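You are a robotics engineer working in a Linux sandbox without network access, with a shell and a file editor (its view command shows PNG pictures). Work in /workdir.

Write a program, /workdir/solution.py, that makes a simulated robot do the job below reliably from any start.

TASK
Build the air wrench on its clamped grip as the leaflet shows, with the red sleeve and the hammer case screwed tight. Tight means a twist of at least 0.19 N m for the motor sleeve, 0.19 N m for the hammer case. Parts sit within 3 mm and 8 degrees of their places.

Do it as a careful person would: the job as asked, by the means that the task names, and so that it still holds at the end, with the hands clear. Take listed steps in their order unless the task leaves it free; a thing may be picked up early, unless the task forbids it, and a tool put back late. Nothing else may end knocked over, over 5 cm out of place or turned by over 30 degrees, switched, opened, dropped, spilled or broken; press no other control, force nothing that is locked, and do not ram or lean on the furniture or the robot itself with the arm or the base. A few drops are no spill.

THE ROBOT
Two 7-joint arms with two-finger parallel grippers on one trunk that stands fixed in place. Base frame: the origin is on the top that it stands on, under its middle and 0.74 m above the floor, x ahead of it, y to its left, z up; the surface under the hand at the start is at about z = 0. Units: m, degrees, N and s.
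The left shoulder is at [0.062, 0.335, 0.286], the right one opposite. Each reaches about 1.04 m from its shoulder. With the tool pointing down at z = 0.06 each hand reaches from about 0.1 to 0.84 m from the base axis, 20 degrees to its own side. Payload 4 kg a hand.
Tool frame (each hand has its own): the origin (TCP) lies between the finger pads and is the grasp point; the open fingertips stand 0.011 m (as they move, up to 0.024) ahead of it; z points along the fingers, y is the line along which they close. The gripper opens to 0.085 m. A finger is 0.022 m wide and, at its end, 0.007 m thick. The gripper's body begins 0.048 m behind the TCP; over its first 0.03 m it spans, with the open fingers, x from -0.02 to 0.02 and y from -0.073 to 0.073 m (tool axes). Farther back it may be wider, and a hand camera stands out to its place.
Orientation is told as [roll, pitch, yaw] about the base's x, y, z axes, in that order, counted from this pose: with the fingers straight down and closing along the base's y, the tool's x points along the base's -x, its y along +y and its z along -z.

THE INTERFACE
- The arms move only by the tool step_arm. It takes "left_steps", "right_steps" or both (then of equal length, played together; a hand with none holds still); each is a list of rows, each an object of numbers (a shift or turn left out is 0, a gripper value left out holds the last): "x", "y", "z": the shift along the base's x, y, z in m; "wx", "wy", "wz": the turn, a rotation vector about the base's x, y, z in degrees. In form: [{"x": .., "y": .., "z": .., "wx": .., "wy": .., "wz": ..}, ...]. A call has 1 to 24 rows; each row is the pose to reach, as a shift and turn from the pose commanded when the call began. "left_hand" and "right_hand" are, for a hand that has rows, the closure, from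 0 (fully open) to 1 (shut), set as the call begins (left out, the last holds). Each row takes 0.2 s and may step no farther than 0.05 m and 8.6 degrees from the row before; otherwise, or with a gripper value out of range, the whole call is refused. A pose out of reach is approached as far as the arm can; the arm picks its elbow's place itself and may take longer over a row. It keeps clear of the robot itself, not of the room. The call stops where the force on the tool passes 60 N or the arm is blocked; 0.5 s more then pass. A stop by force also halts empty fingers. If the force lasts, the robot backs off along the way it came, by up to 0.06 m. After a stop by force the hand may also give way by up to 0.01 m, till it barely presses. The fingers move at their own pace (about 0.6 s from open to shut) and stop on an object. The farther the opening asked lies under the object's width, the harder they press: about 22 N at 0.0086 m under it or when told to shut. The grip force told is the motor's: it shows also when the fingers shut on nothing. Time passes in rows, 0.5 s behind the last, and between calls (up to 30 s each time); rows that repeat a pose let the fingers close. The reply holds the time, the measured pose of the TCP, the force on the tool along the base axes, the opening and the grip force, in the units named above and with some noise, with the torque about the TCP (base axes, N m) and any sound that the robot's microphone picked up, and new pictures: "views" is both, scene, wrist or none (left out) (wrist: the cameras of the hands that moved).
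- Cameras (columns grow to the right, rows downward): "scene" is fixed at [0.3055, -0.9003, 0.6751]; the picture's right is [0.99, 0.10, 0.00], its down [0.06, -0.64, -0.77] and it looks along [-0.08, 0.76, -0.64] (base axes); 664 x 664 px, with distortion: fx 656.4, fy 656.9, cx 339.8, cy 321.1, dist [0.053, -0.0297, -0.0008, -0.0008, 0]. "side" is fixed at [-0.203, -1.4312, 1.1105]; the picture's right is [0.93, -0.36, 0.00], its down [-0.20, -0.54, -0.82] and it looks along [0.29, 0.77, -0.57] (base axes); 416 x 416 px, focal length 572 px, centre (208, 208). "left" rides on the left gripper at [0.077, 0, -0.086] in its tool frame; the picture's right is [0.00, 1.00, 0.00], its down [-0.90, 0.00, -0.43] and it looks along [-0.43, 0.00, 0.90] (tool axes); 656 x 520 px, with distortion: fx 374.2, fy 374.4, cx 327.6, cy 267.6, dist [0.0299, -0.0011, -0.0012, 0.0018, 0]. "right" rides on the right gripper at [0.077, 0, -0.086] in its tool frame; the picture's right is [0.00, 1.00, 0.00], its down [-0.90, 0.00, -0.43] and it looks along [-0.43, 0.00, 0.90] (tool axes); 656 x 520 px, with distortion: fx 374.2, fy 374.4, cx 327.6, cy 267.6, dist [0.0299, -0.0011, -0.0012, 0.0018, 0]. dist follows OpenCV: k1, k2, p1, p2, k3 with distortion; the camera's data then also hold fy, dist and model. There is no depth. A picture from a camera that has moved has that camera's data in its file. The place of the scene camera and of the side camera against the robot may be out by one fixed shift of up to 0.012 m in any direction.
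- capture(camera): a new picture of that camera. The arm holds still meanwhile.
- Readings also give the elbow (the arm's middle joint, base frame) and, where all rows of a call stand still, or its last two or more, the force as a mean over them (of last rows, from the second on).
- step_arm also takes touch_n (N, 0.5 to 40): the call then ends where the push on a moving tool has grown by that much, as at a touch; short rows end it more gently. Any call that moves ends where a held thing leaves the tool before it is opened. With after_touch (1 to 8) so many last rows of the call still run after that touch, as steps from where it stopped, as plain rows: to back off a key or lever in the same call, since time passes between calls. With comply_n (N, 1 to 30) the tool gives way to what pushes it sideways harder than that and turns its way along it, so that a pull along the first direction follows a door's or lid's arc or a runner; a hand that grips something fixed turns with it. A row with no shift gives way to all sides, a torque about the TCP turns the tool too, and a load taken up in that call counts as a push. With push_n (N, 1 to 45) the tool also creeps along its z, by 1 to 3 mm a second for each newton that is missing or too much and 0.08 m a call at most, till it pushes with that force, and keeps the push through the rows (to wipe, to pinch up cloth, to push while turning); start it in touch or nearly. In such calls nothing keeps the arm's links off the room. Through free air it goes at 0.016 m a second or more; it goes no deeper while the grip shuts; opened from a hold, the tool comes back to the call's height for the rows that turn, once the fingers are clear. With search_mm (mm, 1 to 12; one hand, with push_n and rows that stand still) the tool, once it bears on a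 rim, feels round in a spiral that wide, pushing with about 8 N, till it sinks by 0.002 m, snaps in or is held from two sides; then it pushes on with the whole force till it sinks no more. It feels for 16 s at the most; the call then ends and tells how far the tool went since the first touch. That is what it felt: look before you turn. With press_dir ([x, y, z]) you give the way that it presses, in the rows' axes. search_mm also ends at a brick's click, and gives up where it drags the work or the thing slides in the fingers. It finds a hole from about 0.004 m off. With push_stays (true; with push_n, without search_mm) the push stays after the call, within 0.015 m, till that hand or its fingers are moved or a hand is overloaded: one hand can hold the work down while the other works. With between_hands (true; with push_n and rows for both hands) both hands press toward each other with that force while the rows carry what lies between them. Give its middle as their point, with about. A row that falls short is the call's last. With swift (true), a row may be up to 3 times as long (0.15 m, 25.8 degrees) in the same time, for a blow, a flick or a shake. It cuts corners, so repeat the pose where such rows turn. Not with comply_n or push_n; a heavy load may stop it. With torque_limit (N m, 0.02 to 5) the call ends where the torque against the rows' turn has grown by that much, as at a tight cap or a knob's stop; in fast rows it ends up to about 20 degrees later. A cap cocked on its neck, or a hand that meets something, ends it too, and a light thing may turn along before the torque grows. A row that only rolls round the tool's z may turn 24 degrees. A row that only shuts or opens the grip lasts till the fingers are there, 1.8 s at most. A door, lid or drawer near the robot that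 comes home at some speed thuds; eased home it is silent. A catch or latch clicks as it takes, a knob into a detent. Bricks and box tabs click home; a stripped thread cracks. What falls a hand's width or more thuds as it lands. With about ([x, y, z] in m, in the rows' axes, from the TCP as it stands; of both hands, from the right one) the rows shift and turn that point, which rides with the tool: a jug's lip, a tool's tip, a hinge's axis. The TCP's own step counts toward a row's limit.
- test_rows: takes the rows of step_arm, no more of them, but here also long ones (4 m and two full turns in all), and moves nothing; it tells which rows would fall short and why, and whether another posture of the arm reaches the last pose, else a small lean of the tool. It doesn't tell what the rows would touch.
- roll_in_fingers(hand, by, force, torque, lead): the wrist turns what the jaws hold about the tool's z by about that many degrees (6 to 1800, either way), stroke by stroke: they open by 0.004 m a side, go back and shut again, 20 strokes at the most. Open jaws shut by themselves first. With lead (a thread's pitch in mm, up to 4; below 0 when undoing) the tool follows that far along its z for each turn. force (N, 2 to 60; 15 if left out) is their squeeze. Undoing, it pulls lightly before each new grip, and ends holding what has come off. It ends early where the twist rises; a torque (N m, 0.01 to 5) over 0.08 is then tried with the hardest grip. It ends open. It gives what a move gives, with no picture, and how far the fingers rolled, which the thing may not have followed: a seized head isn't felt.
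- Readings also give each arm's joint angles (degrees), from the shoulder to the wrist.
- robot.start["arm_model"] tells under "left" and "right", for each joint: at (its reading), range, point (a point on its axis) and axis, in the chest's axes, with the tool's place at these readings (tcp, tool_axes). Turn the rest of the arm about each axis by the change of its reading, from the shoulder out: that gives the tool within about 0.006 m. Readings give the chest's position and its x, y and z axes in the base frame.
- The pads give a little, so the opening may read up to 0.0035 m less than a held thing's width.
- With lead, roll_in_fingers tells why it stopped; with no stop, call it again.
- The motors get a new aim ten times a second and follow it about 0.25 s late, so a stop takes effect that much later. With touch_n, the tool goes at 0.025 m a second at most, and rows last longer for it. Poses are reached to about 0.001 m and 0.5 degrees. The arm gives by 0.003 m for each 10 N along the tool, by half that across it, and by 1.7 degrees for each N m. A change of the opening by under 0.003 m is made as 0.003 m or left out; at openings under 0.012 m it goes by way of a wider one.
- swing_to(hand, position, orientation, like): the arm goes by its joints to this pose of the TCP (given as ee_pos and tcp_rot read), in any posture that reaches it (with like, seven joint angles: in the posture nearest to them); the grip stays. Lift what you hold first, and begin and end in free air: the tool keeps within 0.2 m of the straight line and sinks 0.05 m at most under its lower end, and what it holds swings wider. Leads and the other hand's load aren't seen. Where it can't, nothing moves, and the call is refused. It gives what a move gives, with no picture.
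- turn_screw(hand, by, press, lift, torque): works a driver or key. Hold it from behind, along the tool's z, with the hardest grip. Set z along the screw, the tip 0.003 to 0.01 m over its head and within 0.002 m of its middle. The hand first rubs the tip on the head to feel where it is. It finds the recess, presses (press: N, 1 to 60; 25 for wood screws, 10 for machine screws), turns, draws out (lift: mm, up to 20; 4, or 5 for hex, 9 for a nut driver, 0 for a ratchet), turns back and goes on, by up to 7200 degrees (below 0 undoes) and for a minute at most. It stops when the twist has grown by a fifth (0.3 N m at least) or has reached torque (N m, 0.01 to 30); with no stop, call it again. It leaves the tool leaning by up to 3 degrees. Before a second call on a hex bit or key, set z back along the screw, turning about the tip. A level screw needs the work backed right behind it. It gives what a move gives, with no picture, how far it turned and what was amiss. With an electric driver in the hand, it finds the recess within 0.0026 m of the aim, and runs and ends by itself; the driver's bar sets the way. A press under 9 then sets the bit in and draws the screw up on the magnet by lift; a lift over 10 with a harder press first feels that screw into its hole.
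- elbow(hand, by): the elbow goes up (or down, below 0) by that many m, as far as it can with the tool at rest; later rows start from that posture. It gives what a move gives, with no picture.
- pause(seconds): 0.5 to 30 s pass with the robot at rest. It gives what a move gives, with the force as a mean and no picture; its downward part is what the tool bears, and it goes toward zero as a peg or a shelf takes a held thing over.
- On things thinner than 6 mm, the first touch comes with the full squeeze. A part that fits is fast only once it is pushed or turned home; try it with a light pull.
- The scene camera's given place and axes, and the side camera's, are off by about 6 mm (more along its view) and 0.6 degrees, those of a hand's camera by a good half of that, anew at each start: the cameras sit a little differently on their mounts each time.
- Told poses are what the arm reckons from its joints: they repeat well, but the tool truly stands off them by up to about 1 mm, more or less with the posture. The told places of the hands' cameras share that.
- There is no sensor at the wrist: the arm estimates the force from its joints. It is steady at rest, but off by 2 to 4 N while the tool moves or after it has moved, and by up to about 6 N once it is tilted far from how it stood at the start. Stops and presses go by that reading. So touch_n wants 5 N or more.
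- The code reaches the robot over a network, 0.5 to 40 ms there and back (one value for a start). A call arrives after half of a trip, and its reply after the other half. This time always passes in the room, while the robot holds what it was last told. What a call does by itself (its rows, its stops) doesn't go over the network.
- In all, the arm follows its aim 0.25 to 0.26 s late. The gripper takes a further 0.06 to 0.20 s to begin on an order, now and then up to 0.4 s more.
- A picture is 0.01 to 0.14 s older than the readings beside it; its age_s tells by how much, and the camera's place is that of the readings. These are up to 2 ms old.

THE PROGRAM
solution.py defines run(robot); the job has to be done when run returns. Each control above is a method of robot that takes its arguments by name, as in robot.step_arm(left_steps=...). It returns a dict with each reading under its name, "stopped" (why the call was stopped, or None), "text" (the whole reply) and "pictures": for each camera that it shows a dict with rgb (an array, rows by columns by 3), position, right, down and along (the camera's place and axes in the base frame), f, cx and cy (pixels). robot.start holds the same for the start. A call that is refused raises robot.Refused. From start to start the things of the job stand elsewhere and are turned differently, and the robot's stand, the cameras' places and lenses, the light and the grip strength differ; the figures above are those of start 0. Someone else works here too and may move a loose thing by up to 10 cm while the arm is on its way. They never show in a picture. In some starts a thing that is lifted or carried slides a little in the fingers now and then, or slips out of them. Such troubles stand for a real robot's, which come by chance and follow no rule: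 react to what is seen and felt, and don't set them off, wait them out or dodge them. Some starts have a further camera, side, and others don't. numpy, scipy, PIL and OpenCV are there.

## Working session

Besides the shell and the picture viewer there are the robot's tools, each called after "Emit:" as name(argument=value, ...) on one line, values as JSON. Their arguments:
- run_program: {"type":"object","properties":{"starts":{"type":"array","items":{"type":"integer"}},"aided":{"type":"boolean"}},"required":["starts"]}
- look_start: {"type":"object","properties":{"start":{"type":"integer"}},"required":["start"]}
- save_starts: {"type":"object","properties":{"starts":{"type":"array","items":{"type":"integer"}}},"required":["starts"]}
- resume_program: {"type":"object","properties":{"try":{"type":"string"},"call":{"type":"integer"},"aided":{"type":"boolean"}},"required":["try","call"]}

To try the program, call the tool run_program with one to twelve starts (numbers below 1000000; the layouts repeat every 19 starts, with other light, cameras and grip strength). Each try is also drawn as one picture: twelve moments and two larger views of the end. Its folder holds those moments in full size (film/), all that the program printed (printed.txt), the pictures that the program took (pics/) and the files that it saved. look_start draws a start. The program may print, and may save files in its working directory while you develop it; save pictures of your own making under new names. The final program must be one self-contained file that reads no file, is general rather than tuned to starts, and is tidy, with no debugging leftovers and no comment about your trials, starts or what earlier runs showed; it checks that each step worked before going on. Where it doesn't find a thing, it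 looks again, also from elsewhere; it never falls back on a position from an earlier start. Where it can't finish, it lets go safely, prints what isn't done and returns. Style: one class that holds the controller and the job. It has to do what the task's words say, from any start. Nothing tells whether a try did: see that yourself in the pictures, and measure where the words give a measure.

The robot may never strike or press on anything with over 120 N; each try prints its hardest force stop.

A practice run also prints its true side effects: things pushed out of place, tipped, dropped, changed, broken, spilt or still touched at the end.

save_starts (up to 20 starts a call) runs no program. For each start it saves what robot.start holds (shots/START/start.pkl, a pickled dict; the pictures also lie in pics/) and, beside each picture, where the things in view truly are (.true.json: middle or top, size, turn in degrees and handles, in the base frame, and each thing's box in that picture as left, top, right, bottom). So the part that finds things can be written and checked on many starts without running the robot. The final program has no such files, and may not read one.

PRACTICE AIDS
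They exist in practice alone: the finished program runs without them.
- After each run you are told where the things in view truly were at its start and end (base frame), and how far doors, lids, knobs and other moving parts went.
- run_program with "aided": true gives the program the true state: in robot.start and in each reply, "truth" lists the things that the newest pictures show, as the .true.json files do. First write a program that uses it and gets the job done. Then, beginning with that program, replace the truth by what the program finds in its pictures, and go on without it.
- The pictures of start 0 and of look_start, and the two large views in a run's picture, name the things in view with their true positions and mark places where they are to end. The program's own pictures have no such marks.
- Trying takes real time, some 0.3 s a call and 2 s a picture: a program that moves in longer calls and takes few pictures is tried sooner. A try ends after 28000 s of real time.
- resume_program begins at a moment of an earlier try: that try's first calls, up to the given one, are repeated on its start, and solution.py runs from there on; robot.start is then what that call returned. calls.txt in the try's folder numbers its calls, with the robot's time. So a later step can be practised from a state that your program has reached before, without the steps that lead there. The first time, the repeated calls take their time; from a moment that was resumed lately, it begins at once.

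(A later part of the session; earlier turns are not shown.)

```bash
cd /workdir; wc -l src/*.py; cat src/00_base.py src/20_class.py
```

```text
   176 src/00_base.py
    97 src/10_shapes.py
   137 src/12_kinds.py
    68 src/14_maps.py
    34 src/16_steps.py
   255 src/20_class.py
   196 src/30_vision.py
   251 src/32_find.py
   254 src/40_plan.py
   683 src/50_job.py
  2151 total
"""Builds the air wrench on its clamped grip, part by part, as the leaflet shows.

The hand cameras are calibrated on the grip, every part is found and measured by
fitting its edges, and each step is looked at before the next one begins.
Shapes are written in millimetres; everything else is in m, degrees and N.
"""
import math
from contextlib import suppress
from itertools import product
from types import SimpleNamespace

import cv2
import numpy as np
from numpy.linalg import inv, norm
from scipy.spatial.transform import Rotation

MM = 0.001
X, Y, Z = np.eye(3)
DOWN = np.diag([-1.0, 1.0, -1.0])
HANDS = ("left", "right")
TIGHT = 0.5  # N m; the job asks for 0.19
RACK = 0.0165  # the height of the wooden racks


def record(**fields):
    """Named fields; a record is equal only to itself."""
    return SimpleNamespace(identity=object(), **fields)


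def other_than(hand):
    return HANDS[hand == "left"]


# ---------------------------------------------------------------- geometry

def unit(v):
    return v / (norm(v, axis=-1, keepdims=True) + 1e-12)


def turn(axis, degrees):
    return Rotation.from_rotvec(np.multiply.outer(np.radians(degrees), axis)).as_matrix()


def rotvec(R):
    return Rotation.from_matrix(R).as_rotvec(degrees=True)


def frame(p=(0, 0, 0), R=np.eye(3)):
    T = np.zeros(np.broadcast_shapes(np.shape(p)[:-1], np.shape(R)[:-2]) + (4, 4))
    T[..., :3, :3], T[..., :3, 3], T[..., 3, 3] = R, p, 1
    return T


def spin(degrees):
    return frame(R=turn(Z, degrees))


def shifted(T, by):
    return frame(T[..., :3, 3] + by, T[..., :3, :3])


def turned(T, R, about):
    """The pose turned by R about a point."""
    return frame(about, R) @ frame(-np.asarray(about)) @ T


def apply(T, points):
    origin = T[:3, 3] if T.ndim == 2 else T[:, None, :3, 3]
    return np.asarray(points, float) @ np.swapaxes(T[..., :3, :3], -1, -2) + origin


def wrap(degrees, period=360):
    return (degrees + period / 2) % period - period / 2


def bearing_of(v):
    return math.degrees(math.atan2(v[1], v[0]))


def corners(low, high):
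    return np.array([[x, y, z] for x in (low[0], high[0]) for y in (low[1], high[1])
                     for z in (low[2], high[2])], float)


def box_skin(low, high, step):
    """Points all over the outside of a box."""
    ticks = [np.linspace(a, b, math.ceil((b - a) / step) + 1) for a, b in zip(low, high)]
    points = np.stack(np.meshgrid(*ticks), -1).reshape(-1, 3)
    return points[((points == low) | (points == high)).any(1)] * MM


def ring(radius, z, x=0, y=0, oval=(1, 1)):
    """Edge samples (point, tangent) of a level circle or oval."""
    rx, ry = radius * np.array(oval)
    count = int(np.clip(rx * 2.6, 14, 60))
    a = (np.arange(count) + 0.5) * 2 * np.pi / count
    c, s = np.cos(a), np.sin(a)
    return np.c_[(x + rx * c) * MM, (y + ry * s) * MM, 0 * a + z * MM, -s, c, 0 * a]


def line(a, b, count=None):
    """Edge samples (point, tangent) of a straight edge."""
    a, b = np.array(a, float), np.array(b, float)
    count = count or int(np.clip(norm(b - a) / 2, 3, 24))
    along = (np.arange(count) + 0.5) / count
    return np.c_[(a + np.outer(along, b - a)) * MM, np.tile(unit(b - a), (count, 1))]


def tube(outer, bottom, top, inner=0, x=0, y=0):
    return outer, bottom, top, inner, x, y


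def flanks(body, eye):
    """The two straight outlines of a tube as seen from a point."""
    radius, bottom, top, _, x, y = body
    to_eye = eye[:2] / MM - [x, y]
    half = math.acos(min(1.0, radius / (norm(to_eye) + 1e-9)))
    feet = [(x + radius * math.cos(a), y + radius * math.sin(a))
            for a in math.atan2(to_eye[1], to_eye[0]) + np.array([-half, half])]
    return np.vstack([line((*foot, bottom), (*foot, top)) for foot in feet])


def hidden(tubes, points, eye):
    """Which points lie behind one of the tubes."""
    if not len(tubes):
        return np.zeros(len(points), bool)
    outer, bottom, top, inner, x, y = np.array(tubes, float).T * MM
    skin = 0.3 * MM
    ray = eye - points
    rise = np.where(abs(ray[:, 2:]) < 1e-9, 1e-9, ray[:, 2:])
    a, b = (bottom + skin - points[:, 2:]) / rise, (top - skin - points[:, 2:]) / rise
    enter, leave = np.maximum(np.minimum(a, b), 0), np.minimum(np.maximum(a, b), 1)
    px, py = points[:, :1] - x, points[:, 1:2] - y

    def radius(t):
        return np.hypot(px + t * ray[:, :1], py + t * ray[:, 1:2])

    flat = (ray[:, :2] ** 2).sum(1, keepdims=True) + 1e-12
    nearest = np.clip(-(px * ray[:, :1] + py * ray[:, 1:2]) / flat, enter, leave)
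    in_wall = (inner == 0) | (np.maximum(radius(enter), radius(leave)) > inner + skin)
    return ((enter < leave) & (radius(nearest) < outer - skin) & in_wall).any(1)


def inside(tubes, points):
    """Which points lie within the outer wall of one of the tubes."""
    x, y, z = np.moveaxis(points / MM, -1, 0)
    return np.any([(np.hypot(x - a, y - b) < outer) & (z > bottom) & (z < top)
                   for outer, bottom, top, _, a, b in tubes], 0)


def sample(image, uv, mode=cv2.INTER_LINEAR):
    uv = np.asarray(uv, np.float32)
    return cv2.remap(image, uv[..., 0], uv[..., 1], mode)


def pixel_shifts(span):
    steps = np.arange(-span, span + 1)
    return np.stack(np.meshgrid(steps, steps), -1).reshape(-1, 1, 2)


def robust_step(J, residual, weight, state, scale):
    """One reweighted least-squares step; the parameters have unit priors about -state."""
    step = np.zeros(J.shape[1])
    for _ in range(5):
        w = weight / (1 + ((residual - J @ step) / scale) ** 2)
        step = np.linalg.solve(J.T @ (J * w[:, None]) + np.eye(len(step)),
                               J.T @ (w * residual) - state)
    return step


def twisted(T, twist):
    """The pose moved by a shift and a turn about its own origin, both in base axes."""
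    return frame(T[:3, 3] + twist[:3],
                 Rotation.from_rotvec(twist[3:6], degrees=True).as_matrix() @ T[:3, :3])




class Builder:
    """The controller and the job. InterruptedError ends one attempt, RuntimeError the whole job."""

    def __init__(self, robot):
        self.robot, self.state = robot, robot.start
        self.arm = {hand: self.read_arm(hand) for hand in HANDS}
        self.aim = {hand: self.pose(hand) for hand in HANDS}
        self.told = {hand: inv(self.pose(hand)) @ self.told_camera(robot.start["pictures"][hand]) for hand in HANDS}
        self.mount = dict(self.told)
        self.dazzled = None
        self.bench = -0.0006
        self.room = np.zeros(MAP_SHAPE, np.float32)
        self.wood = np.zeros(MAP_SHAPE, np.uint8)
        self.clips = np.zeros((0, 3))
        self.grip = {}
        self.parts = []
        self.steps = leaflet()
        self.held = None
        self.rest = {"left": self.station(0.4, 0.26), "right": self.station(0.4, -0.52)}
        self.parked = set()
        self.trail = None
        self.traces = {}
        self.phantoms = []

    def log(self, *words):  #D
        def show(w):  #D
            if isinstance(w, np.ndarray): return "[" + " ".join("%.1f" % x for x in w.ravel()) + "]"  #D
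            return "%.2f" % w if isinstance(w, float) else str(w)  #D
        with open("log.txt", "a") as f: print("%.0f" % self.state["time"], *map(show, words), file=f)  #D
  #D
    # ------------------------------------------------------------ the arms

    def pose(self, hand):
        R = Rotation.from_euler("xyz", self.state[hand + "_tcp_rot"], degrees=True).as_matrix()
        return frame(self.state[hand + "_ee_pos"], R @ DOWN)

    def width(self, hand):
        return self.state[hand + "_gripper_width"]

    def joints(self, hand):
        return np.array([self.state[hand + "_joint angles"]])

    def read_arm(self, hand):
        model = self.state["arm_model"][hand]
        arm = record(at=np.array(model["at"]), range=np.array(model["range"]), axes=unit(np.array(model["axis"])),
                     points=np.vstack([model["point"], model["tcp"]]) + self.state["chest position"],
                     tool=np.array(model["tool_axes"]).T)
        points, axes, tool = (value[0] for value in self.chain(arm, np.zeros((1, 7))))
        arm.signs, arm.upright = np.round(axes.sum(1)), tool[:3, :3]
        arm.shoulder, arm.lengths = np.r_[points[0, :2], points[1, 2]], np.diff(points[1::2, 2])
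        return arm

    @staticmethod
    def chain(arm, joints):
        """The joints' places and axes and the tool's pose, for rows of joint angles."""
        R, points, axes = np.tile(np.eye(3), (len(joints), 1, 1)), [np.tile(arm.points[0], (len(joints), 1))], []
        for j, axis in enumerate(arm.axes):
            axes.append(R @ axis)
            R = R @ turn(axis, joints[:, j] - arm.at[j])
            points.append(points[-1] + R @ (arm.points[j + 1] - arm.points[j]))
        return np.stack(points, 1), np.stack(axes, 1), frame(points[-1], R @ arm.tool)

    def postures(self, hand, tools):
        """Joint angles with the elbow up for these tool poses, and the degrees left to the nearest limit."""
        arm = self.arm[hand]
        upper, fore, wrist = arm.lengths
        reach = tools[:, :3, 3] - wrist * tools[:, :3, 2] - arm.shoulder
        length = norm(reach, axis=1)
        bend = np.arccos(np.clip((length ** 2 - upper ** 2 - fore ** 2) / (2 * upper * fore), -1, 1))
        lean = np.arccos(reach[:, 2] / length) - np.arctan2(fore * np.sin(bend), upper + fore * np.cos(bend))
        heading, lean, bend = np.degrees([np.arctan2(reach[:, 1], reach[:, 0]), lean, bend])
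        M = np.swapaxes(turn(Z, heading) @ turn(Y, lean + bend), 1, 2) @ tools[:, :3, :3] @ arm.upright.T
        hand_joints = np.degrees(np.c_[np.arctan2(M[:, 1, 2], M[:, 0, 2]), np.arccos(np.clip(M[:, 2, 2], -1, 1)),
                                       np.arctan2(M[:, 2, 1], -M[:, 2, 0])])
        flipped = abs(hand_joints[:, 0]) > 110
        hand_joints[flipped] = hand_joints[flipped] * [1, -1, 1] + [180, 0, 180]
        joints = wrap(np.c_[heading, lean, 0 * lean, bend, hand_joints] * arm.signs)
        spare = np.minimum(joints - arm.range[:, 0], arm.range[:, 1] - joints) * [1, 1, 1, 2, 1, 1, 0.6]
        return joints, np.minimum(spare.min(1), bend - 20)

    def links(self, hand, joints):
        """Points along the arm from above the shoulder to the palm, for rows of joint angles."""
        points = self.chain(self.arm[hand], joints)[0]
        return np.stack([points[:, j] + share * (points[:, j + 2] - points[:, j])
                         for j, shares in ((1, (0.4, 0.55, 0.7, 0.85)), (3, (0, 0.2, 0.4, 0.6, 0.8)),
                                           (5, (0, 0.2, 0.4, 0.6, 0.8))) for share in shares], 1)

    def distance_to(self, hand, points):
        """How far points are from the middle line of an arm as it stands."""
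        arm = np.vstack([self.links(hand, self.joints(hand))[0], self.pose(hand)[:3, 3]])
        return norm(points[..., None, :] - arm, axis=-1).min(-1)

    # --------------------------------------------------------------- moving

    @staticmethod
    def between(A, B, stride):
        shift, twist = B[:3, 3] - A[:3, 3], rotvec(B[:3, :3] @ A[:3, :3].T)
        count = max(1, math.ceil(norm(shift) / stride), math.ceil(norm(twist) / 8))
        return [twisted(A, np.r_[shift, twist] * (k + 1) / count) for k in range(count)]

    def rows(self, hand, poses):
        A = self.aim[hand]
        return [dict(zip(("x", "y", "z", "wx", "wy", "wz"),
                         map(float, np.r_[T[:3, 3] - A[:3, 3], rotvec(T[:3, :3] @ A[:3, :3].T)]))) for T in poses]

    def move(self, hand, goal, stride=0.04, opening=None, **options):
        """Goes straight to a pose, by so much a row; whether a touch ended it early."""
        poses = self.between(self.aim[hand], goal, stride)
        if opening is not None:
            options[hand + "_hand"] = float(np.clip(1 - opening / 0.085, 0, 1))
        for first in range(0, len(poses), 24):
            start, part = self.aim[hand], poses[first:first + 24]
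            self.state = self.robot.step_arm(**{hand + "_steps": self.rows(hand, part)}, **options)
            if self.state["stopped"] and "on the row's line" in self.state["text"]:
                way = part[-1][:3, 3] - start[:3, 3]
                share = (self.pose(hand)[:3, 3] - start[:3, 3]) @ way / (way @ way + 1e-12)
                self.aim[hand] = shifted(part[-1], (np.clip(share, 0, 1) - 1) * way)
                self.check_hold()
                return True
            self.check_arrival(hand, part[-1])
        return False

    def check_arrival(self, hand, goal):
        stopped, here = self.state["stopped"], self.pose(hand)
        short = norm(here[:3, 3] - goal[:3, 3]) > 0.008 or norm(rotvec(here[:3, :3] @ goal[:3, :3].T)) > 3
        self.aim[hand] = here if stopped or short else goal
        self.parked.discard(hand)
        if stopped or short: self.log("STOP", hand, (stopped or "")[:90], (here[:3, 3] - goal[:3, 3]) / MM, here[:3, 3] / MM, "" if stopped else self.state["text"][-400:])  #D
        self.check_hold()
        if stopped or short:
            raise InterruptedError(f"the {hand} arm was held up")

    def check_hold(self):
        """Gives the held part up as lost when the fingers no longer stand as wide as it is."""
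        held = self.held
        if held and not -min(0.005, 0.7 * held.hold.width) < self.width(held.hand) - held.hold.width < 0.0025:
            self.held, self.trail = None, apply(self.pose(held.hand) @ held.T, Z * held.sort.height / 2)
            self.log("LOST", held.sort.name, self.width(held.hand) / MM, self.trail / MM)  #D
            raise InterruptedError(f"the {held.sort.name} is not in the fingers")

    def nudge(self, hand, by, **options):
        return self.move(hand, shifted(self.aim[hand], by), **options)

    def trim(self, hand, goal, within):
        """Corrects the aim till the tool reads this near to the goal across the vertical."""
        for _ in range(3):
            miss = (goal[:3, 3] - self.pose(hand)[:3, 3]) * [1, 1, 0]
            self.log("    trim", miss[:2] / MM, rotvec(goal[:3, :3] @ self.pose(hand)[:3, :3].T))  #D
            if norm(miss) < within:
                break
            self.nudge(hand, miss)

    def swing(self, hand, goal, joints=None, splits=3):
        """Goes to a pose by the joints; a swing that is refused is made in halves."""
        joints = self.postures(hand, goal[None])[0] if joints is None else joints
        orientation = Rotation.from_matrix(goal[:3, :3] @ DOWN).as_euler("xyz", degrees=True)
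        before, t0 = self.joints(hand), self.state["time"]  #D
        try:
            self.state = self.robot.swing_to(hand=hand, position=goal[:3, 3].tolist(),
                                             orientation=orientation.tolist(), like=joints[0].tolist())
        except self.robot.Refused:
            self.log("REFUSED", self.joints(hand), joints)  #D
            if not splits:
                raise
            middle = (self.joints(hand) + joints) / 2
            self.swing(hand, self.chain(self.arm[hand], middle)[2][0], middle, splits - 1)
            self.swing(hand, goal, joints, splits - 1)
        else:
            self.log("    swing", hand, abs(self.joints(hand) - before).max(), self.state["time"] - t0, self.joints(hand), abs(self.joints(hand) - joints).max())  #D
            self.check_arrival(hand, goal)

    def route(self, hand, goal):
        """By how much both ends of a swing are best raised, and whether it then clears all that is known."""
        start, idle = self.aim[hand], other_than(hand)
        points = [finger_skin(self.width(hand), self.width(hand))[::3], HAND_SKIN[::2]]
        if self.held and self.held.hand == hand:
            points.append(apply(self.held.T, self.held.sort.skin[::9]))
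        heights = self.heights()
        tall = heights * (heights > 0.31)
        ceiling = np.maximum(grown(heights - tall, 0.02).clip(0.04, None) + 0.02, grown(tall, 0.004))
        drift = self.joints(hand) - self.postures(hand, start[None])[0]
        options = []
        for lifts in sorted(product((0, 0.03, 0.06, 0.1, 0.15, 0.21, 0.28), repeat=2), key=sum):
            joints, spare = self.postures(hand, shifted(np.array([start, goal]), np.outer(lifts, Z)))
            path = np.linspace(joints[0] + drift[0], joints[1], 40)
            swept = apply(self.chain(self.arm[hand], path)[2], np.vstack(points))
            fouls = (swept[..., 2] < ceiling[cells_of(swept)]).sum() + 1e6 * (spare[np.array(lifts) > 0] < 5).sum()
            if idle not in self.parked:
                fouls += 6 * (self.distance_to(idle, swept[::2, ::3]) < 0.1).sum()
            if not fouls:
                return *lifts, True
            options.append((fouls + 100 * sum(lifts), lifts))
        return *min(options)[1], False

    def hop(self, hand, goal):
        """Goes up as far as needed, and swings to above a pose."""
        for again in (False, True):
            first, last, clear = self.route(hand, goal)
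            if not first or again and not clear:
                break
            self.nudge(hand, Z * first, stride=0.025)
        if not clear: self.log("  UNCLEAR", hand, self.aim[hand][:3, 3] / MM, goal[:3, 3] / MM, last)  #D
        self.swing(hand, shifted(goal, Z * last))

    def cross(self, hand, goal, opening=None):
        """Goes up, across and down to a pose; by way of the open bench where the direct way isn't clear."""
        if not self.route(hand, goal)[2]:
            self.log("  DETOUR")  #D
            idle_near = other_than(hand) not in self.parked
            y = 0.45 * (self.arm[hand].shoulder[1] + goal[1, 3]) / 2
            self.hop(hand, self.rest[hand] if idle_near else self.station(0.42, y, 0.38))
        self.hop(hand, goal)
        if self.aim[hand][2, 3] > goal[2, 3] + 0.002 or opening:
            self.move(hand, goal, 0.025, opening)

    def travel(self, hand, goal, opening=None):
        self.park(other_than(hand))
        self.cross(hand, goal, opening)

    @staticmethod
    def station(x, y, z=0.4, pitch=0):
        """The tool's pose that puts its camera at this place."""
        return frame([x, y, z], turn(Y, pitch) @ turn(Z, 180) @ DOWN) @ frame([-0.077, 0, 0.086])

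    def park(self, hand):
        if hand not in self.parked:
            self.cross(hand, self.rest[hand])
            self.parked.add(hand)

    def look(self, hand):
        reply = self.robot.capture(camera=hand)
        self.state = {**self.state, **reply}
        idle = other_than(hand)
        arm = self.links(idle, self.joints(idle))[0]
        view = self.make_view(reply["pictures"][hand], hand, self.pose(hand), self.width(hand),
                              np.vstack([STAND, np.c_[arm, np.full(len(arm), 0.06)]]))
        for hull in finger_hulls(self.width(idle))[1:] * (idle not in self.parked):
            self.blank(view, view.clear, apply(self.pose(idle), hull))
        self.save(view)  #D
        return view

    def save(self, view):  #D
        import pickle  #D
        self.shots = getattr(self, "shots", 0) + 1  #D
        self.log("    look", self.shots)  #D
        keep = {k: getattr(view, k) for k in ("hand", "tool", "width", "focal", "centre", "dist")}  #D
        with open("views.pkl", "ab") as f:  #D
            pickle.dump(dict(keep, n=self.shots, truth=self.state.get('truth'), mount=dict(self.mount), grip=dict(self.grip), bench=self.bench,  #D
                             held=self.held and (self.held.sort.name, self.held.T, self.pose(self.held.hand), self.held.hand),  #D
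                             parts=[(p.sort.name, '', p.T) for p in self.parts], room=self.shots == 15 and (self.room, self.wood),  #D
                             stack=[(s.sort.name, s.seat) for s in self.steps if s.done],  #D
                             jpg=cv2.imencode(".jpg", view.soft, [1, 97, cv2.IMWRITE_JPEG_SAMPLING_FACTOR, cv2.IMWRITE_JPEG_SAMPLING_FACTOR_444])[1]), f)  #D
  #D
```

```bash
cd /workdir; cat src/50_job.py
```

```text
    # ------------------------------------------------------- getting to know

    def survey(self):
        """Pictures of the whole bench, by one hand after the other."""
        views = []
        for hand in sorted(HANDS, key=lambda hand: abs(self.aim[hand][1, 3])):
            self.park(hand)
        for hand, (outer, inner) in (("left", (0.26, 0.03)), ("right", (-0.42, -0.2))):
            for x, y, pitch in ((0.51, outer, -20), (0.51, inner, -20), (0.34, inner, 0), (0.34, outer, 0)):
                self.travel(hand, self.station(x, y, pitch=pitch), 0.085 if self.width(hand) < 0.08 else None)
                views.append(self.look(hand))
            self.find_pads(hand, views[-4:])
        return views

    def calibrate(self, hand, grip):
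        """Looks at the grip from three rolls of the hand, to fit both its place and the camera's mount."""
        outward = bearing_of(grip[:3, 3] - self.arm[hand].shoulder) + 180
        views = []
        for roll in (-110, 0, 110):
            self.travel(hand, frame(grip[:3, 3] + [0, 0, 0.14], turn(Z, outward + roll) @ DOWN))
            views.append(self.look(hand))
        grip, residual = self.fit_mount(hand, views, grip)
        self.log("calibrated", hand, grip[:3, 3] / MM, rotvec(grip[:3, :3]), residual)  #D
        if residual > 0.48:
            raise InterruptedError(f"the {hand} camera can't make out the grip")
        self.grip[hand] = frame(grip[:3, 3]) @ spin(bearing_of(grip[:3, 0]))

    def stand_in(self, views):
        """Where one camera is too bright to tell colours, views of its side of the bench by the other."""
        glare = {hand: np.mean([view.soft.max(2) > 250 for view in views if view.hand == hand]) for hand in HANDS}
        worse = max(HANDS, key=glare.get)
        self.dazzled = worse if glare[worse] > 0.22 + glare[other_than(worse)] else None
        self.log("glare", glare["left"], glare["right"])  #D
        sides = {"left": (0.05, 0.28), "right": (-0.18, -0.38), None: ()}
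        return [view for y in sides[self.dazzled] for view in self.look_around(np.array([0.31, y, 0]))]

    def reluctance(self, hand):
        """The cost of calling on a hand that is at rest or sees badly."""
        return 0.3 * (hand in self.parked) + 3 * (hand == self.dazzled)

    def take_stock(self, views):
        self.parts = []
        self.map_room(views)
        self.room[self.room < 0.03] = 0
        self.find_parts(views, around(self.grip["left"][:3, 3], 0.62))
        self.map_room(views)
        places = [y for y in (0.5, 0.44, 0.38, 0.32) if (self.room * around([0.3, y], 0.17)).max() < 0.95]
        self.rest["left"] = self.station(0.4, max(places, default=0.26))
        self.parked.discard("left")
        self.log("stock", [sort.name for sort in self.wanted()])  #D

    def get_ready(self):
        views = self.survey()
        grip = self.find_grip(views)
        if grip is None:
            raise InterruptedError("the grip is not to be seen")
        self.grip = {hand: grip for hand in HANDS}
        self.take_stock(views)
        for hand in ("right", "left"):
            self.calibrate(hand, grip)
        self.take_stock(views + self.stand_in(views))
        return True

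    def viewpoints(self, spot, leans, distance):
        """Tool poses that point at a spot from all sides, their cost, and the obstacles that it is judged by.

        None of them reaches out to the left of what the survey shows.
        """
        yaws, leans = np.array(list(product(range(0, 360, 15), leans))).T
        tools = frame(spot, turn(Z, yaws) @ turn(Y, leans) @ DOWN) @ frame(-Z * distance)
        obstacles = self.obstacles(self.heights() + 0.02)
        cost = self.crowding(tools, finger_skin(0.085, 0.085), obstacles)
        return tools, np.where(apply(tools, HAND_SKIN)[..., 1].max(1) < 0.57, cost, np.inf), obstacles

    def look_around(self, spot):
        """Views of a spot from two or three sides."""
        tools, cost, obstacles = self.viewpoints(spot, (0, 15, 30, -15), 0.2 - min(0.08, spot[2]))
        costs = {hand: self.strain(hand, tools, cost, obstacles) + 2 * self.reluctance(hand) for hand in HANDS}
        hand = min(HANDS, key=lambda hand: np.sort(costs[hand])[:32].clip(None, 12).sum())
        cost, eyes, views = costs[hand], (tools @ self.mount[hand])[:, :3, 3], []
        while len(views) < 3 and np.isfinite(cost.min()):
            best = cost.argmin()
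            cost[norm(eyes - eyes[best], axis=1) < 0.09] = np.inf
            with suppress(self.robot.Refused):
                self.travel(hand, tools[best], 0.085 if self.width(hand) < 0.08 else None)
                views.append(self.look(hand))
        return views

    def seek(self, needed):
        """Looks for what is missing where it was last, and for a needed sort on all of the bench."""
        if self.trail is not None:
            self.traces.update({sort.name: self.trail for sort in self.wanted()})
        start = self.traces.get(needed.name, self.grip["left"][:3, 3]) if self.trail is None else self.trail
        spots = np.mgrid[0.14:0.7:0.17, -0.6:0.43:0.17, :1].reshape(3, -1).T
        spots = sorted(spots[self.room[cells_of(spots)] < 0.2], key=lambda spot: norm(spot - start))
        for spot in [start * [1, 1, 0]] + spots:
            self.log("SEEK", [sort.name for sort in self.wanted()], np.array(spot) / MM)  #D
            self.limit()  #D
            views = self.look_around(spot)
            if views:
                self.verify(views, spot)
                self.find_parts(views, around(spot, 0.19), tumbled=True)
            if any(part.sort is needed for part in self.parts):
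                break
        self.trail = None

    def verify(self, views, spot):
        """Strikes off the parts near a spot that these views show not to be where they were."""
        for part in [part for part in self.parts if norm(middle_of(part) - spot) < 0.15]:
            middle = middle_of(part)
            others = [(p.sort, p.T) for p in self.parts if p is not part] + self.stack("left")
            showing = [view for view in self.views_of(views, middle) if self.in_sight(view, middle[None], others)[0]]
            if len(showing) > 1 and self.settle(part, showing, 0.002, self.turns_for(part, 4))[1] < 0.15:
                self.log("  GONE", part.sort.name, middle / MM)  #D
                self.parts.remove(part)

    def strike_off(self, part, reason):
        """Gives up a part's known place, so that it is looked for anew."""
        self.parts = [other for other in self.parts if other is not part]
        self.phantoms.append(part)
        self.trail = middle_of(part)
        raise InterruptedError(f"the {part.sort.name} {reason}")

    # -------------------------------------------------------------- picking

    def refresh(self, hand, part):
        """Measures a part again from close by, more widely if it isn't quite there; how far it has rolled.

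        Of a part that was struck off and then found here again, a faint likeness will do.
        """
        views, score, before = [self.look(hand)], 0.0, part.T
        faint = 0.11 if self.phantoms_at(part) else 0.19
        for span, within, gain, least in ((0.004, 10, 0, faint), (0.016, 25, 0.08, 0.27), (0.003, 90, 0.015, 0.19)):
            if score < 0.36 or within == 90 and upright(part) and part.sort.period:
                turns = self.turns_for(part, within if upright(part) else within % 90)
                T, merit = self.settle(part, views, span, turns)
                self.log("  seen" if within == 10 else "  wider", part.sort.name, merit, (T[:3, 3] - before[:3, 3]) / MM, rotvec(T[:3, :3] @ before[:3, :3].T))  #D
                if merit > max(score + gain, least):
                    part.T, score = T, merit
        if not score:
            self.strike_off(part, "is not where it was")
        return 0 if upright(part) else rotvec(before[:3, :3].T @ part.T[:3, :3])[2]

    def approach(self, part, pick):
        """Brings the open jaws round a part, as it is seen from close by; the tool's pose for the grasp."""
        hand, planned = pick.hand, part.T @ pick.offset
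        out = self.way_out(planned)
        tips = apply(planned, finger_skin(pick.opening, pick.hold.width))
        above = (points_of(part) @ out).max() - (tips @ out).min() + 0.004
        grazes = tips[:, 2].min() < points_of(part)[:, 2].min() + 0.0015
        part.failures.append((hand, planned[:3, :3]))
        self.travel(hand, shifted(planned, out * above + Z * 0.022), pick.opening)
        roll = self.refresh(hand, part)
        tool = part.T @ spin(-roll) @ pick.offset
        twist = max(norm(rotvec(tool[:3, :3] @ planned[:3, :3].T)), 0 if pick.target else abs(roll))
        if norm((tool - planned)[:3, 3]) > 0.007 or twist > 14:
            part.failures.pop()
            raise InterruptedError(f"the {part.sort.name} has moved")
        self.move(hand, shifted(tool, out * above), 0.01)
        self.trim(hand, shifted(tool, out * above), 0.0006)
        touched = self.nudge(hand, -out * (above - 0.003 * grazes), stride=0.005, touch_n=10)
        if grazes and not touched and self.nudge(hand, -out * 0.006, stride=0.001, touch_n=7):
            self.nudge(hand, out * 0.0005)
        self.log("  at", (self.pose(hand)[:3, 3] - tool[:3, 3]) / MM, grazes, touched)  #D
        if (self.pose(hand)[:3, 3] - tool[:3, 3]) @ out > 0.003:
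            self.trail = middle_of(part)
            raise InterruptedError(f"the fingers met something at the {part.sort.name}")
        return tool

    def take(self, part, pick):
        """Grips a part and lifts it. A lying vane may turn out to be held by its faces, not its edges, or so round."""
        hand, sort, grip = pick.hand, part.sort, pick.hold
        tool = self.approach(part, pick)
        T = inv(tool) @ part.T @ pick.offset @ pick.T
        self.nudge(hand, 0, opening=0)
        if pick.target:
            pick.target.T = pick.target.T @ inv(pick.T) @ T
            if sort is VANE and grip in sort.holds[:2] and (self.width(hand) < 0.007) != (grip.width < 0.007):
                grip, T, pick.target.T = sort.holds[grip is sort.holds[0]], T @ spin(90), pick.target.T @ spin(90)
        slack = inv(self.pose(hand)) @ tool
        T = frame(slack[:3, 3] * [1, 0, 1], turn(Y, rotvec(slack[:3, :3])[1])) @ T
        self.log("  shut", self.width(hand) / MM, slack[:3, 3] / MM, np.array(self.state[hand + "_ft_force"]))  #D
        if not -min(0.003, 0.7 * grip.width) < self.width(hand) - grip.width < 0.0025:
            self.strike_off(part, "is not between the fingers")
        self.parts.remove(part)
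        self.held = record(hand=hand, sort=sort, T=T, hold=grip, sure=part.sure, pivot=apply(T, grip.centre))
        if self.nudge(hand, Z * 0.03, stride=0.005, touch_n=20):
            self.nudge(hand, Z * (tool[2, 3] - self.aim[hand][2, 3]))
            self.let_go()
            self.strike_off(part, "doesn't come up")
        self.drill()  #D

    def limit(self):  #D
        if self.state["time"] > 4500: raise RuntimeError("dev time limit")  #D
  #D
    def drill(self):  #D
        import os, random  #D
        start, held = int(("0" + os.getcwd().split("_start")[-1]) if "_start" in os.getcwd() else 0), self.held  #D
        k = sum(s.done for s in self.steps); rng = random.Random(start * 100 + k); self.drilled = getattr(self, "drilled", set())  #D
        if 1000 <= start < 2000 and k not in self.drilled and rng.random() < 0.45:  #D
            self.drilled.add(k); hand = held.hand; self.held = None  #D
            self.nudge(hand, Z * rng.uniform(0.0, 0.07) + Z * 0.03 * (held.sort is VANE), stride=0.02)  #D
            a = rng.uniform(0, 6.28); by = np.array([math.cos(a), math.sin(a), 0.8]) * rng.uniform(0.005, 0.04)  #D
            self.log("DRILL", held.sort.name)  #D
            self.nudge(hand, by, stride=0.012, opening=max(0.013, held.hold.width + 0.006)); self.nudge(hand, 0, opening=0)  #D
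            self.held = held; self.check_hold()  #D

    def let_go(self):
        held, self.held = self.held, None
        self.nudge(held.hand, 0, opening=max(0.013, held.hold.width + 0.008))

    def measure_held(self, views):
        """Finds out whether the part has slid or pivoted in the fingers; how well the pictures bear that out.

        The first view is the holding hand's own, which alone tells only the larger changes, and none of a slim part.
        """
        held, sort, alone = self.held, self.held.sort, len(views) == 1
        if alone and sort.radius < 0.0085:
            return 1.0
        tool = views[0].tool
        T, jaws, pivot = tool @ held.T, tool[:3, 1], apply(tool, held.pivot)
        along = T[:3, 2] if abs(T[:3, 2] @ jaws) < 0.5 else tool[:3, 2]
        along = unit(along - jaws * (along @ jaws))
        axes, roll = np.c_[np.cross(jaws, along), jaws, along], 2 * bool(sort.period)
        best = self.score(sort, self.fit(sort, T, views, [0.0004, 0.0002, 0.0004, 0.1, 0.7, roll], axes=axes)[0], views)
        least, spread = best + (0.05 if alone else -0.02), [0.0005 if alone else 0.0015, 0.0002, 0.0015, 0.1, 3, roll]
        first = best  #D
        near = product(np.outer((0, 2, 4, 7), unit(jaws * jaws[2] - Z)), (0, -5, 5, -10, 10, -16, 16))
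        far = product(np.outer(range(-12, 13, 4), along), range(-36, 37, 6))
        for trials in (near, far):
            for slide, degrees in trials:
                trial = shifted(turned(T, turn(jaws, degrees), pivot), slide * MM)
                trial = self.fit(sort, trial, views, spread, (3, 2, 1.5), axes)[0]
                score = self.score(sort, trial, views)
                merit = score - abs(degrees) * (0.002 if alone else 0.0005)
                if merit > least:
                    best, least, held.T = score, merit, inv(tool) @ trial
            if best > (0.17 if alone else 0.27):
                break
        self.log("  held", first, len(views))  #D
        if not np.allclose(tool @ held.T, T): self.log("  SLID", best, axes.T @ (apply(tool @ held.T @ inv(T), pivot) - pivot) / MM, axes.T @ rotvec((tool @ held.T)[:3, :3] @ T[:3, :3].T))  #D
        return best

    def set_down(self, target):
        """Lowers the held part till it rests on the bench, and lets it go."""
        hand = self.held.hand
        self.travel(hand, shifted(target.T @ inv(self.held.T), Z * 0.035))
        self.measure_held([self.look(hand)])
        tool = target.T @ inv(self.held.T)
        self.move(hand, shifted(tool, Z * 0.025), 0.01)
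        if not self.nudge(hand, -Z * 0.018, stride=0.005, touch_n=9):
            self.nudge(hand, -Z * 0.018, stride=0.0015, touch_n=7)
        self.log("  down", self.state["stopped"] is not None, (self.pose(hand)[:3, 3] - tool[:3, 3]) / MM, np.array(self.state[hand + "_ft_force"]))  #D
        self.let_go()
        self.parts.append(target)
        self.nudge(hand, Z * (points_of(target)[:, 2].max() + 0.005), stride=0.012)

    def put_away(self):
        """Sets what the hand holds down on the open bench."""
        held, obstacles = self.held, self.obstacles(self.heights(), self.bench)
< truncated lines 261-402 >
....9
        tool = shifted(seat, Z * (step.entry - step.seat[2, 3])) @ inv(self.held.T)
        self.move(hand, shifted(tool, Z * 0.006), 0.008)
        self.trim(hand, tool, 0.0003)
        for twist in (0, 0, 4, -8) if step.sort.period else (0, 0, 0):
            if twist:
                self.move(hand, shifted(turned(self.aim[hand], turn(Z, twist), seat[:3, 3]), Z * 0.002))
            self.nudge(hand, -Z * (self.level() - step.free + 0.004 * step.bears), stride=0.003, touch_n=8)
            self.log("  in", self.state["stopped"] is not None, self.level() / MM, "want", step.free / MM, (self.pose(hand)[:2, 3] - tool[:2, 3]) / MM, np.array(self.state[hand + "_ft_force"]))  #D
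            if slanting and self.level() > step.entry - 0.008:
                break
            if self.level() > step.free + 0.0025:
                self.look(hand)  #D
                self.feel(hand)
            if self.level() < step.free + 0.0025:
                if not step.bears and self.level() < step.free - 0.001:
                    self.nudge(hand, Z * (step.free - self.level()), stride=0.003)
                return True
            if norm((self.aim[hand] - tool)[:2, 3]) > 0.003:
                break
        return False

    def roll(self, hand, by, lead, **options):
        """Turns what the jaws hold along its thread; the turns made, and whether the twist rose to what is asked."""
        self.state = self.robot.roll_in_fingers(hand=hand, by=by, force=15, lead=lead, **options)
        self.aim[hand] = self.pose(hand)
        self.log("  screw", self.pose(hand)[2, 3] / MM, self.state["stopped"], self.state["fingers rolled"], [v for k, v in self.state.items() if "sound" in k])  #D
        return abs(self.state["fingers rolled"]) / 360, "torque asked for" in (self.state["stopped"] or "")

    def comes_off(self, held, place):
        """Grips a part again at the place where it was let go, and tries it with a light pull."""
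        self.move(held.hand, frame(place, self.aim[held.hand][:3, :3]), 0.003, touch_n=10)
        self.nudge(held.hand, 0, opening=0)
        self.held = held
        if not self.nudge(held.hand, Z * 0.015, stride=0.002, touch_n=12):
            return True
        self.move(held.hand, frame(place, self.aim[held.hand][:3, :3]), 0.003)
        self.let_go()
        return False

    def screw(self, step):
        """Screws the held part down till the twist is well over what is asked, after all the turns of its thread.

        A part that comes tight too soon is undone. One that its thread doesn't take is the wrong way round.
        """
        held, hand, total = self.held, self.held.hand, 0
        place, sunk = self.aim[hand][:3, 3], self.level() < step.free - 0.0015
        self.held = None
        for call in range(5):
            turns, tight = self.roll(hand, 1800, step.lead, torque=TIGHT)
            total += turns
            if tight and total * step.lead * MM > 0.7 * (step.free - step.seat[2, 3]):
                return
            if tight:
                self.roll(hand, -360 * total - 90, -step.lead)
            if (tight or sunk or call) and self.comes_off(held, place):
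                self.draw_out(step)
                if held.sort.reversible and not tight:
                    held.T, held.sure = end_for_end(held.sort, held.T), True
                raise InterruptedError(f"the thread doesn't take the {held.sort.name}")
        raise RuntimeError(f"the {held.sort.name} doesn't come tight")

    def twist_test(self, hand, step):  #D
        import os  #D
        if not os.getcwd().endswith("900001"): return  #D
        for torque in (0.45, 0.6, 0.8, 1.1):  #D
            self.log("  LADDER", torque); self.roll(hand, 180, step.lead, torque=torque); self.log("  ", self.state["text"][-300:].replace("\n", " | "))  #D
            self.nudge(hand, 0, opening=0); A = self.aim[hand]  #D
            for k in (0, 0, 0.6, 1.2, 1.6, 2, 2.5, 3, 4, 6):  #D
                self.move(hand, turned(A, turn(Z, k), A[:3, 3])); r = self.robot.pause(seconds=0.6); self.state = {**self.state, **r}  #D
                self.log("  TWIST", step.sort.name, k, "%.2f" % rotvec(self.pose(hand)[:3, :3] @ A[:3, :3].T)[2], "%.2f" % self.state[hand + "_wrist_torque"][2])  #D
        self.roll(hand, 180, step.lead, torque=TIGHT)  #D
  #D
    def draw_out(self, step):
        self.nudge(self.held.hand, Z * (step.entry + 0.025 - self.level()), stride=0.005, touch_n=25)

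    def top_of(self, step):
        return apply(self.grip["left"] @ step.seat, Z * step.sort.height)

    def colour_on_top(self, sort, T, views, screens):
        """The share of a part's top face that shows its colour, and not a dark hole."""
        way, radius = sort.ways[0], norm(sort.skin[:, :2], axis=1) / MM
        on_top = (sort.skin[:, 2] > sort.height - 1e-5) & (radius < way.ring[0]) & (radius > way.ring[1])
        top, shown, seen = apply(T, sort.skin[on_top]), 0, 5
        for view in views:
            lit = view.soft.max(2) > 0.4 * np.median(view.soft)
            coloured = self.material(view, [*way.material.split(), "wood"]) & lit
            clear, coloured = (sample(image, self.project(view, top)[None], cv2.INTER_NEAREST)[0]
                               * self.in_sight(view, top, screens) for image in (view.clear, coloured & view.clear))
            shown, seen = shown + coloured.sum(), seen + clear.sum()
        return shown / seen

    def proud(self, step, views, least):
        """How far a part stands over its seat in these views; None if they don't show it with this score."""
        if not views:
            return None
        seat, screens = self.grip[views[0].hand] @ step.seat, self.stack(views[0].hand, step)
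        rises = np.arange(-2, 32) * MM
        trials = [self.align(step.sort, shifted(seat, Z * rise), views, 0.0008, 0.0004, screens) for rise in rises]
        scores = np.array([score for _, score in trials])
        raised = scores.max() > max(scores[:5].max() + 0.05, 0.26)
        best = scores.argmax() if raised else scores[:5].argmax()
        colour = step.bears or self.colour_on_top(step.sort, trials[best][0], views, screens)
        self.log("  check", scores[:5].max(), rises[scores[:5].argmax()] / MM, "else", scores[6:].max(), rises[6 + scores[6:].argmax()] / MM, "colour", colour)  #D
        return rises[best] * raised if scores[best] > least and colour > 0.1 else None

    def back_off(self, hand):
        """Raises the hand over the work and opens it."""
        top = max(0.1, *(self.top_of(step)[2] for step in self.steps if step.done))
        self.nudge(hand, Z * max(0.02, top + 0.05 - self.aim[hand][2, 3]), stride=0.012)
        self.nudge(hand, 0, opening=max(0.05, self.width(hand)))

    def glance(self, hand):
        """Two views of the work from over it."""
        first = self.look(hand)
        across = self.aim[hand][:3, 1] * [1, 1, 0]
        self.nudge(hand, across * math.copysign(0.045, across @ ([0.4, 0, 0] - self.aim[hand][:3, 3])), stride=0.025)
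        return [first, self.look(hand)]

    def press(self, hand, step, rise, tool):
        """Presses a part home with the fingertips, from over the pose in which the tool let it go."""
        opening = max(0.0, step.sort.holds[0].width - 0.011)
        top = self.top_of(step)[2] + fingertip(opening)
        self.move(hand, frame([*tool[:2, 3], top + rise + 0.015], tool[:3, :3]), 0.01, opening)
        self.nudge(hand, -Z * (rise + 0.018), stride=0.002, touch_n=8)
        self.log("  PRESS", rise / MM, (self.pose(hand)[2, 3] - top) / MM)  #D
        self.back_off(hand)

    def confirm(self, hand, step, tool):
        """Sees that a part that was let go sits; one that stands proud is pressed home, or else is loose again.

        One that was felt to go in but can't be made out there counts as seated, unless it is seen to lie about.
        """
        rise = self.proud(step, self.glance(hand), 0.17)
        if rise and step.pitches == (0,):
            self.press(hand, step, rise, tool)
            rise = self.proud(step, self.glance(hand), 0.17)
        if rise == 0:
            return
        views, known = self.look_around(self.top_of(step)), len(self.parts)
        rise = self.proud(step, views, 0.17)
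        step.done = rise == 0
        if rise:
            self.parts.append(loose_part(step.sort, shifted(self.grip[hand] @ step.seat, Z * rise)))
        elif rise is None and views:
            self.find_parts(views, around(self.top_of(step), 0.19), tumbled=True)
            self.parts[known:] = [part for part in self.parts[known:] if part.sort is step.sort and part.score > 0.33]
        step.done = len(self.parts) == known
        if not step.done:
            raise InterruptedError(f"the {step.sort.name} doesn't sit in its place")

    def insert(self, step):
        """Builds the held part in, and sees that it sits."""
        hand = self.held.hand
        for attempt in range(3):
            if self.feed(step, self.line_up(step, attempt or step.pitches != (0,))):
                break
            self.draw_out(step)
        else:
            raise InterruptedError(f"the {step.sort.name} doesn't go in")
        if step.lead:
            self.screw(step)
            self.twist_test(hand, step)  #D
        else:
            self.let_go()
        step.done, tool = True, self.aim[hand]
        self.back_off(hand)
        if not step.lead:
            self.confirm(hand, step, tool)

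    def square_up(self):
        """Turns the anvil back by its square drive if the case has dragged it round; whether it stood in line."""
        step = next(step for step in self.steps if step.sort is ANVIL)
        views = self.look_around(self.top_of(step))
        if not views:
            raise InterruptedError("the anvil is out of sight")
        hand, drive = views[0].hand, ANVIL.holds[2]
        seat, screens = self.grip[hand] @ step.seat, self.stack(hand, step)
        trials = {degrees: self.align(ANVIL, seat @ spin(degrees), views, 0.002, 0.0004, screens)
                  for degrees in range(-70, 20, 2)}
        off = max(trials, key=lambda degrees: trials[degrees][1])
        self.log("SQUARE", hand, off, trials[off][1], trials[0][1], (trials[off][0][:3, 3] - seat[:3, 3]) / MM)  #D
        if abs(off) <= 4:
            return True
        tools = trials[off][0] @ spin(np.arange(0, 360, 90)) @ frame(drive.centre, DOWN)
        tools = shifted(tools, Z * (fingertip(drive.width) - drive.depth))
        tool = tools[self.postures(hand, tools)[1].argmax()]
        self.travel(hand, shifted(tool, Z * 0.03), 0.03)
        self.trim(hand, tool, 0.0006)
        if not self.nudge(hand, -Z * 0.03, stride=0.005, touch_n=10):
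            self.nudge(hand, 0, opening=0)
            self.log("  shut", self.width(hand) / MM, np.array(self.state[hand + "_ft_force"]))  #D
            self.move(hand, turned(self.aim[hand], turn(Z, -off), tool[:3, 3]))
            self.log("  turned", np.array(self.state[hand + "_wrist_torque"]) * 100, np.array(self.state[hand + "_ft_force"]))  #D
            self.nudge(hand, 0, opening=0.03)
        self.back_off(hand)
        raise InterruptedError("the anvil stood out of line")

    def carry_out(self, part, pick, step):
        self.log("PICK", part.sort.name, math.degrees(math.acos(np.clip(part.T[2, 2], -1, 1))), middle_of(part) / MM, pick.hand, pick.hold.width / MM, pick.grasp, pick.cost, pick.opening / MM, pick.target and middle_of(pick.target) / MM)  #D
        self.take(part, pick)
        if pick.target:
            self.set_down(pick.target)
        else:
            self.insert(step)

    def advance(self, step):
        """One pick towards a step, unless its part has dropped into its place; whether the step is done."""
        self.limit()  #D
        top = self.top_of(step)
        if not (step.done or step.lead or self.trail is None) and norm((self.trail - top)[:2]) < 0.012:
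            if self.proud(step, self.look_around(top), 0.28) == 0:
                step.done, self.trail = True, None
        if not step.done:
            self.carry_out(*self.choose(step), step)
        return step.done

    def recover(self):
        """After a mishap: the hands go up, an empty one opening first, and what is still held is put down.

        A hand that the robot itself is in the way of also makes for the open bench.
        """
        cornered = "would meet" in self.state["text"]
        for hand in HANDS:
            if hand not in self.parked:
                if not (self.held and self.held.hand == hand) and self.width(hand) < 0.08:
                    closure = max(0.0, 0.85 - self.width(hand) / 0.085)
                    self.state = self.robot.step_arm(**{hand + "_steps": [{"z": 0.0}], hand + "_hand": closure})
                if cornered:
                    aside = unit((self.arm[hand].shoulder + 0.4 * X - self.aim[hand][:3, 3]) * [1, 1, 0])
                    self.nudge(hand, aside * 0.04 + Z * 0.025, stride=0.005, touch_n=12)
                if self.aim[hand][2, 3] < 0.26:
                    self.nudge(hand, Z * 0.04, stride=0.01)
        if self.held:
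            self.put_away()

    def persist(self, action, attempts):
        """Repeats an action, recovering from each mishap, till it tells that it is done."""
        mishap = None
        for _ in range(attempts):
            try:
                if mishap:
                    self.recover()
                    mishap = None
                if action():
                    return
            except (InterruptedError, self.robot.Refused) as trouble:
                mishap = trouble
                self.log("MISHAP", mishap)  #D
                print("Trying again:", mishap)
        raise RuntimeError(str(mishap or "no attempt led anywhere"))

    def withdraw(self):
        for hand in sorted(HANDS, key=lambda hand: hand in self.parked):
            self.park(hand)
        return True

    def skew(self, step, sign):  #D
        import os  #D
        if step.sort is ANVIL and "_start12" in os.getcwd(): step.seat = step.seat @ spin(-sign * (8 + 5 * (int(os.getcwd()[-2:]) % 10)))  #D
  #D
    def build(self):
        try:
            self.persist(self.get_ready, 3)
            self.persist(self.make_room, 12)
            for step in self.steps:
                self.skew(step, 1)  #D
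                self.persist(lambda: self.advance(step), 24)
                self.skew(step, -1)  #D
            self.persist(self.square_up, 4)
        except RuntimeError as reason:
            self.log("FAILED", reason)  #D
            left = ", ".join(step.sort.name for step in self.steps if not step.done) or "nothing"
            print(f"Gave up: {reason}. Not built in: {left}.")
        try:
            self.persist(lambda: self.put_away() if self.held else self.withdraw(), 4)
        except RuntimeError as reason:
            print("The hands are not clear:", reason)


def run(robot):
    Builder(robot).build()
```

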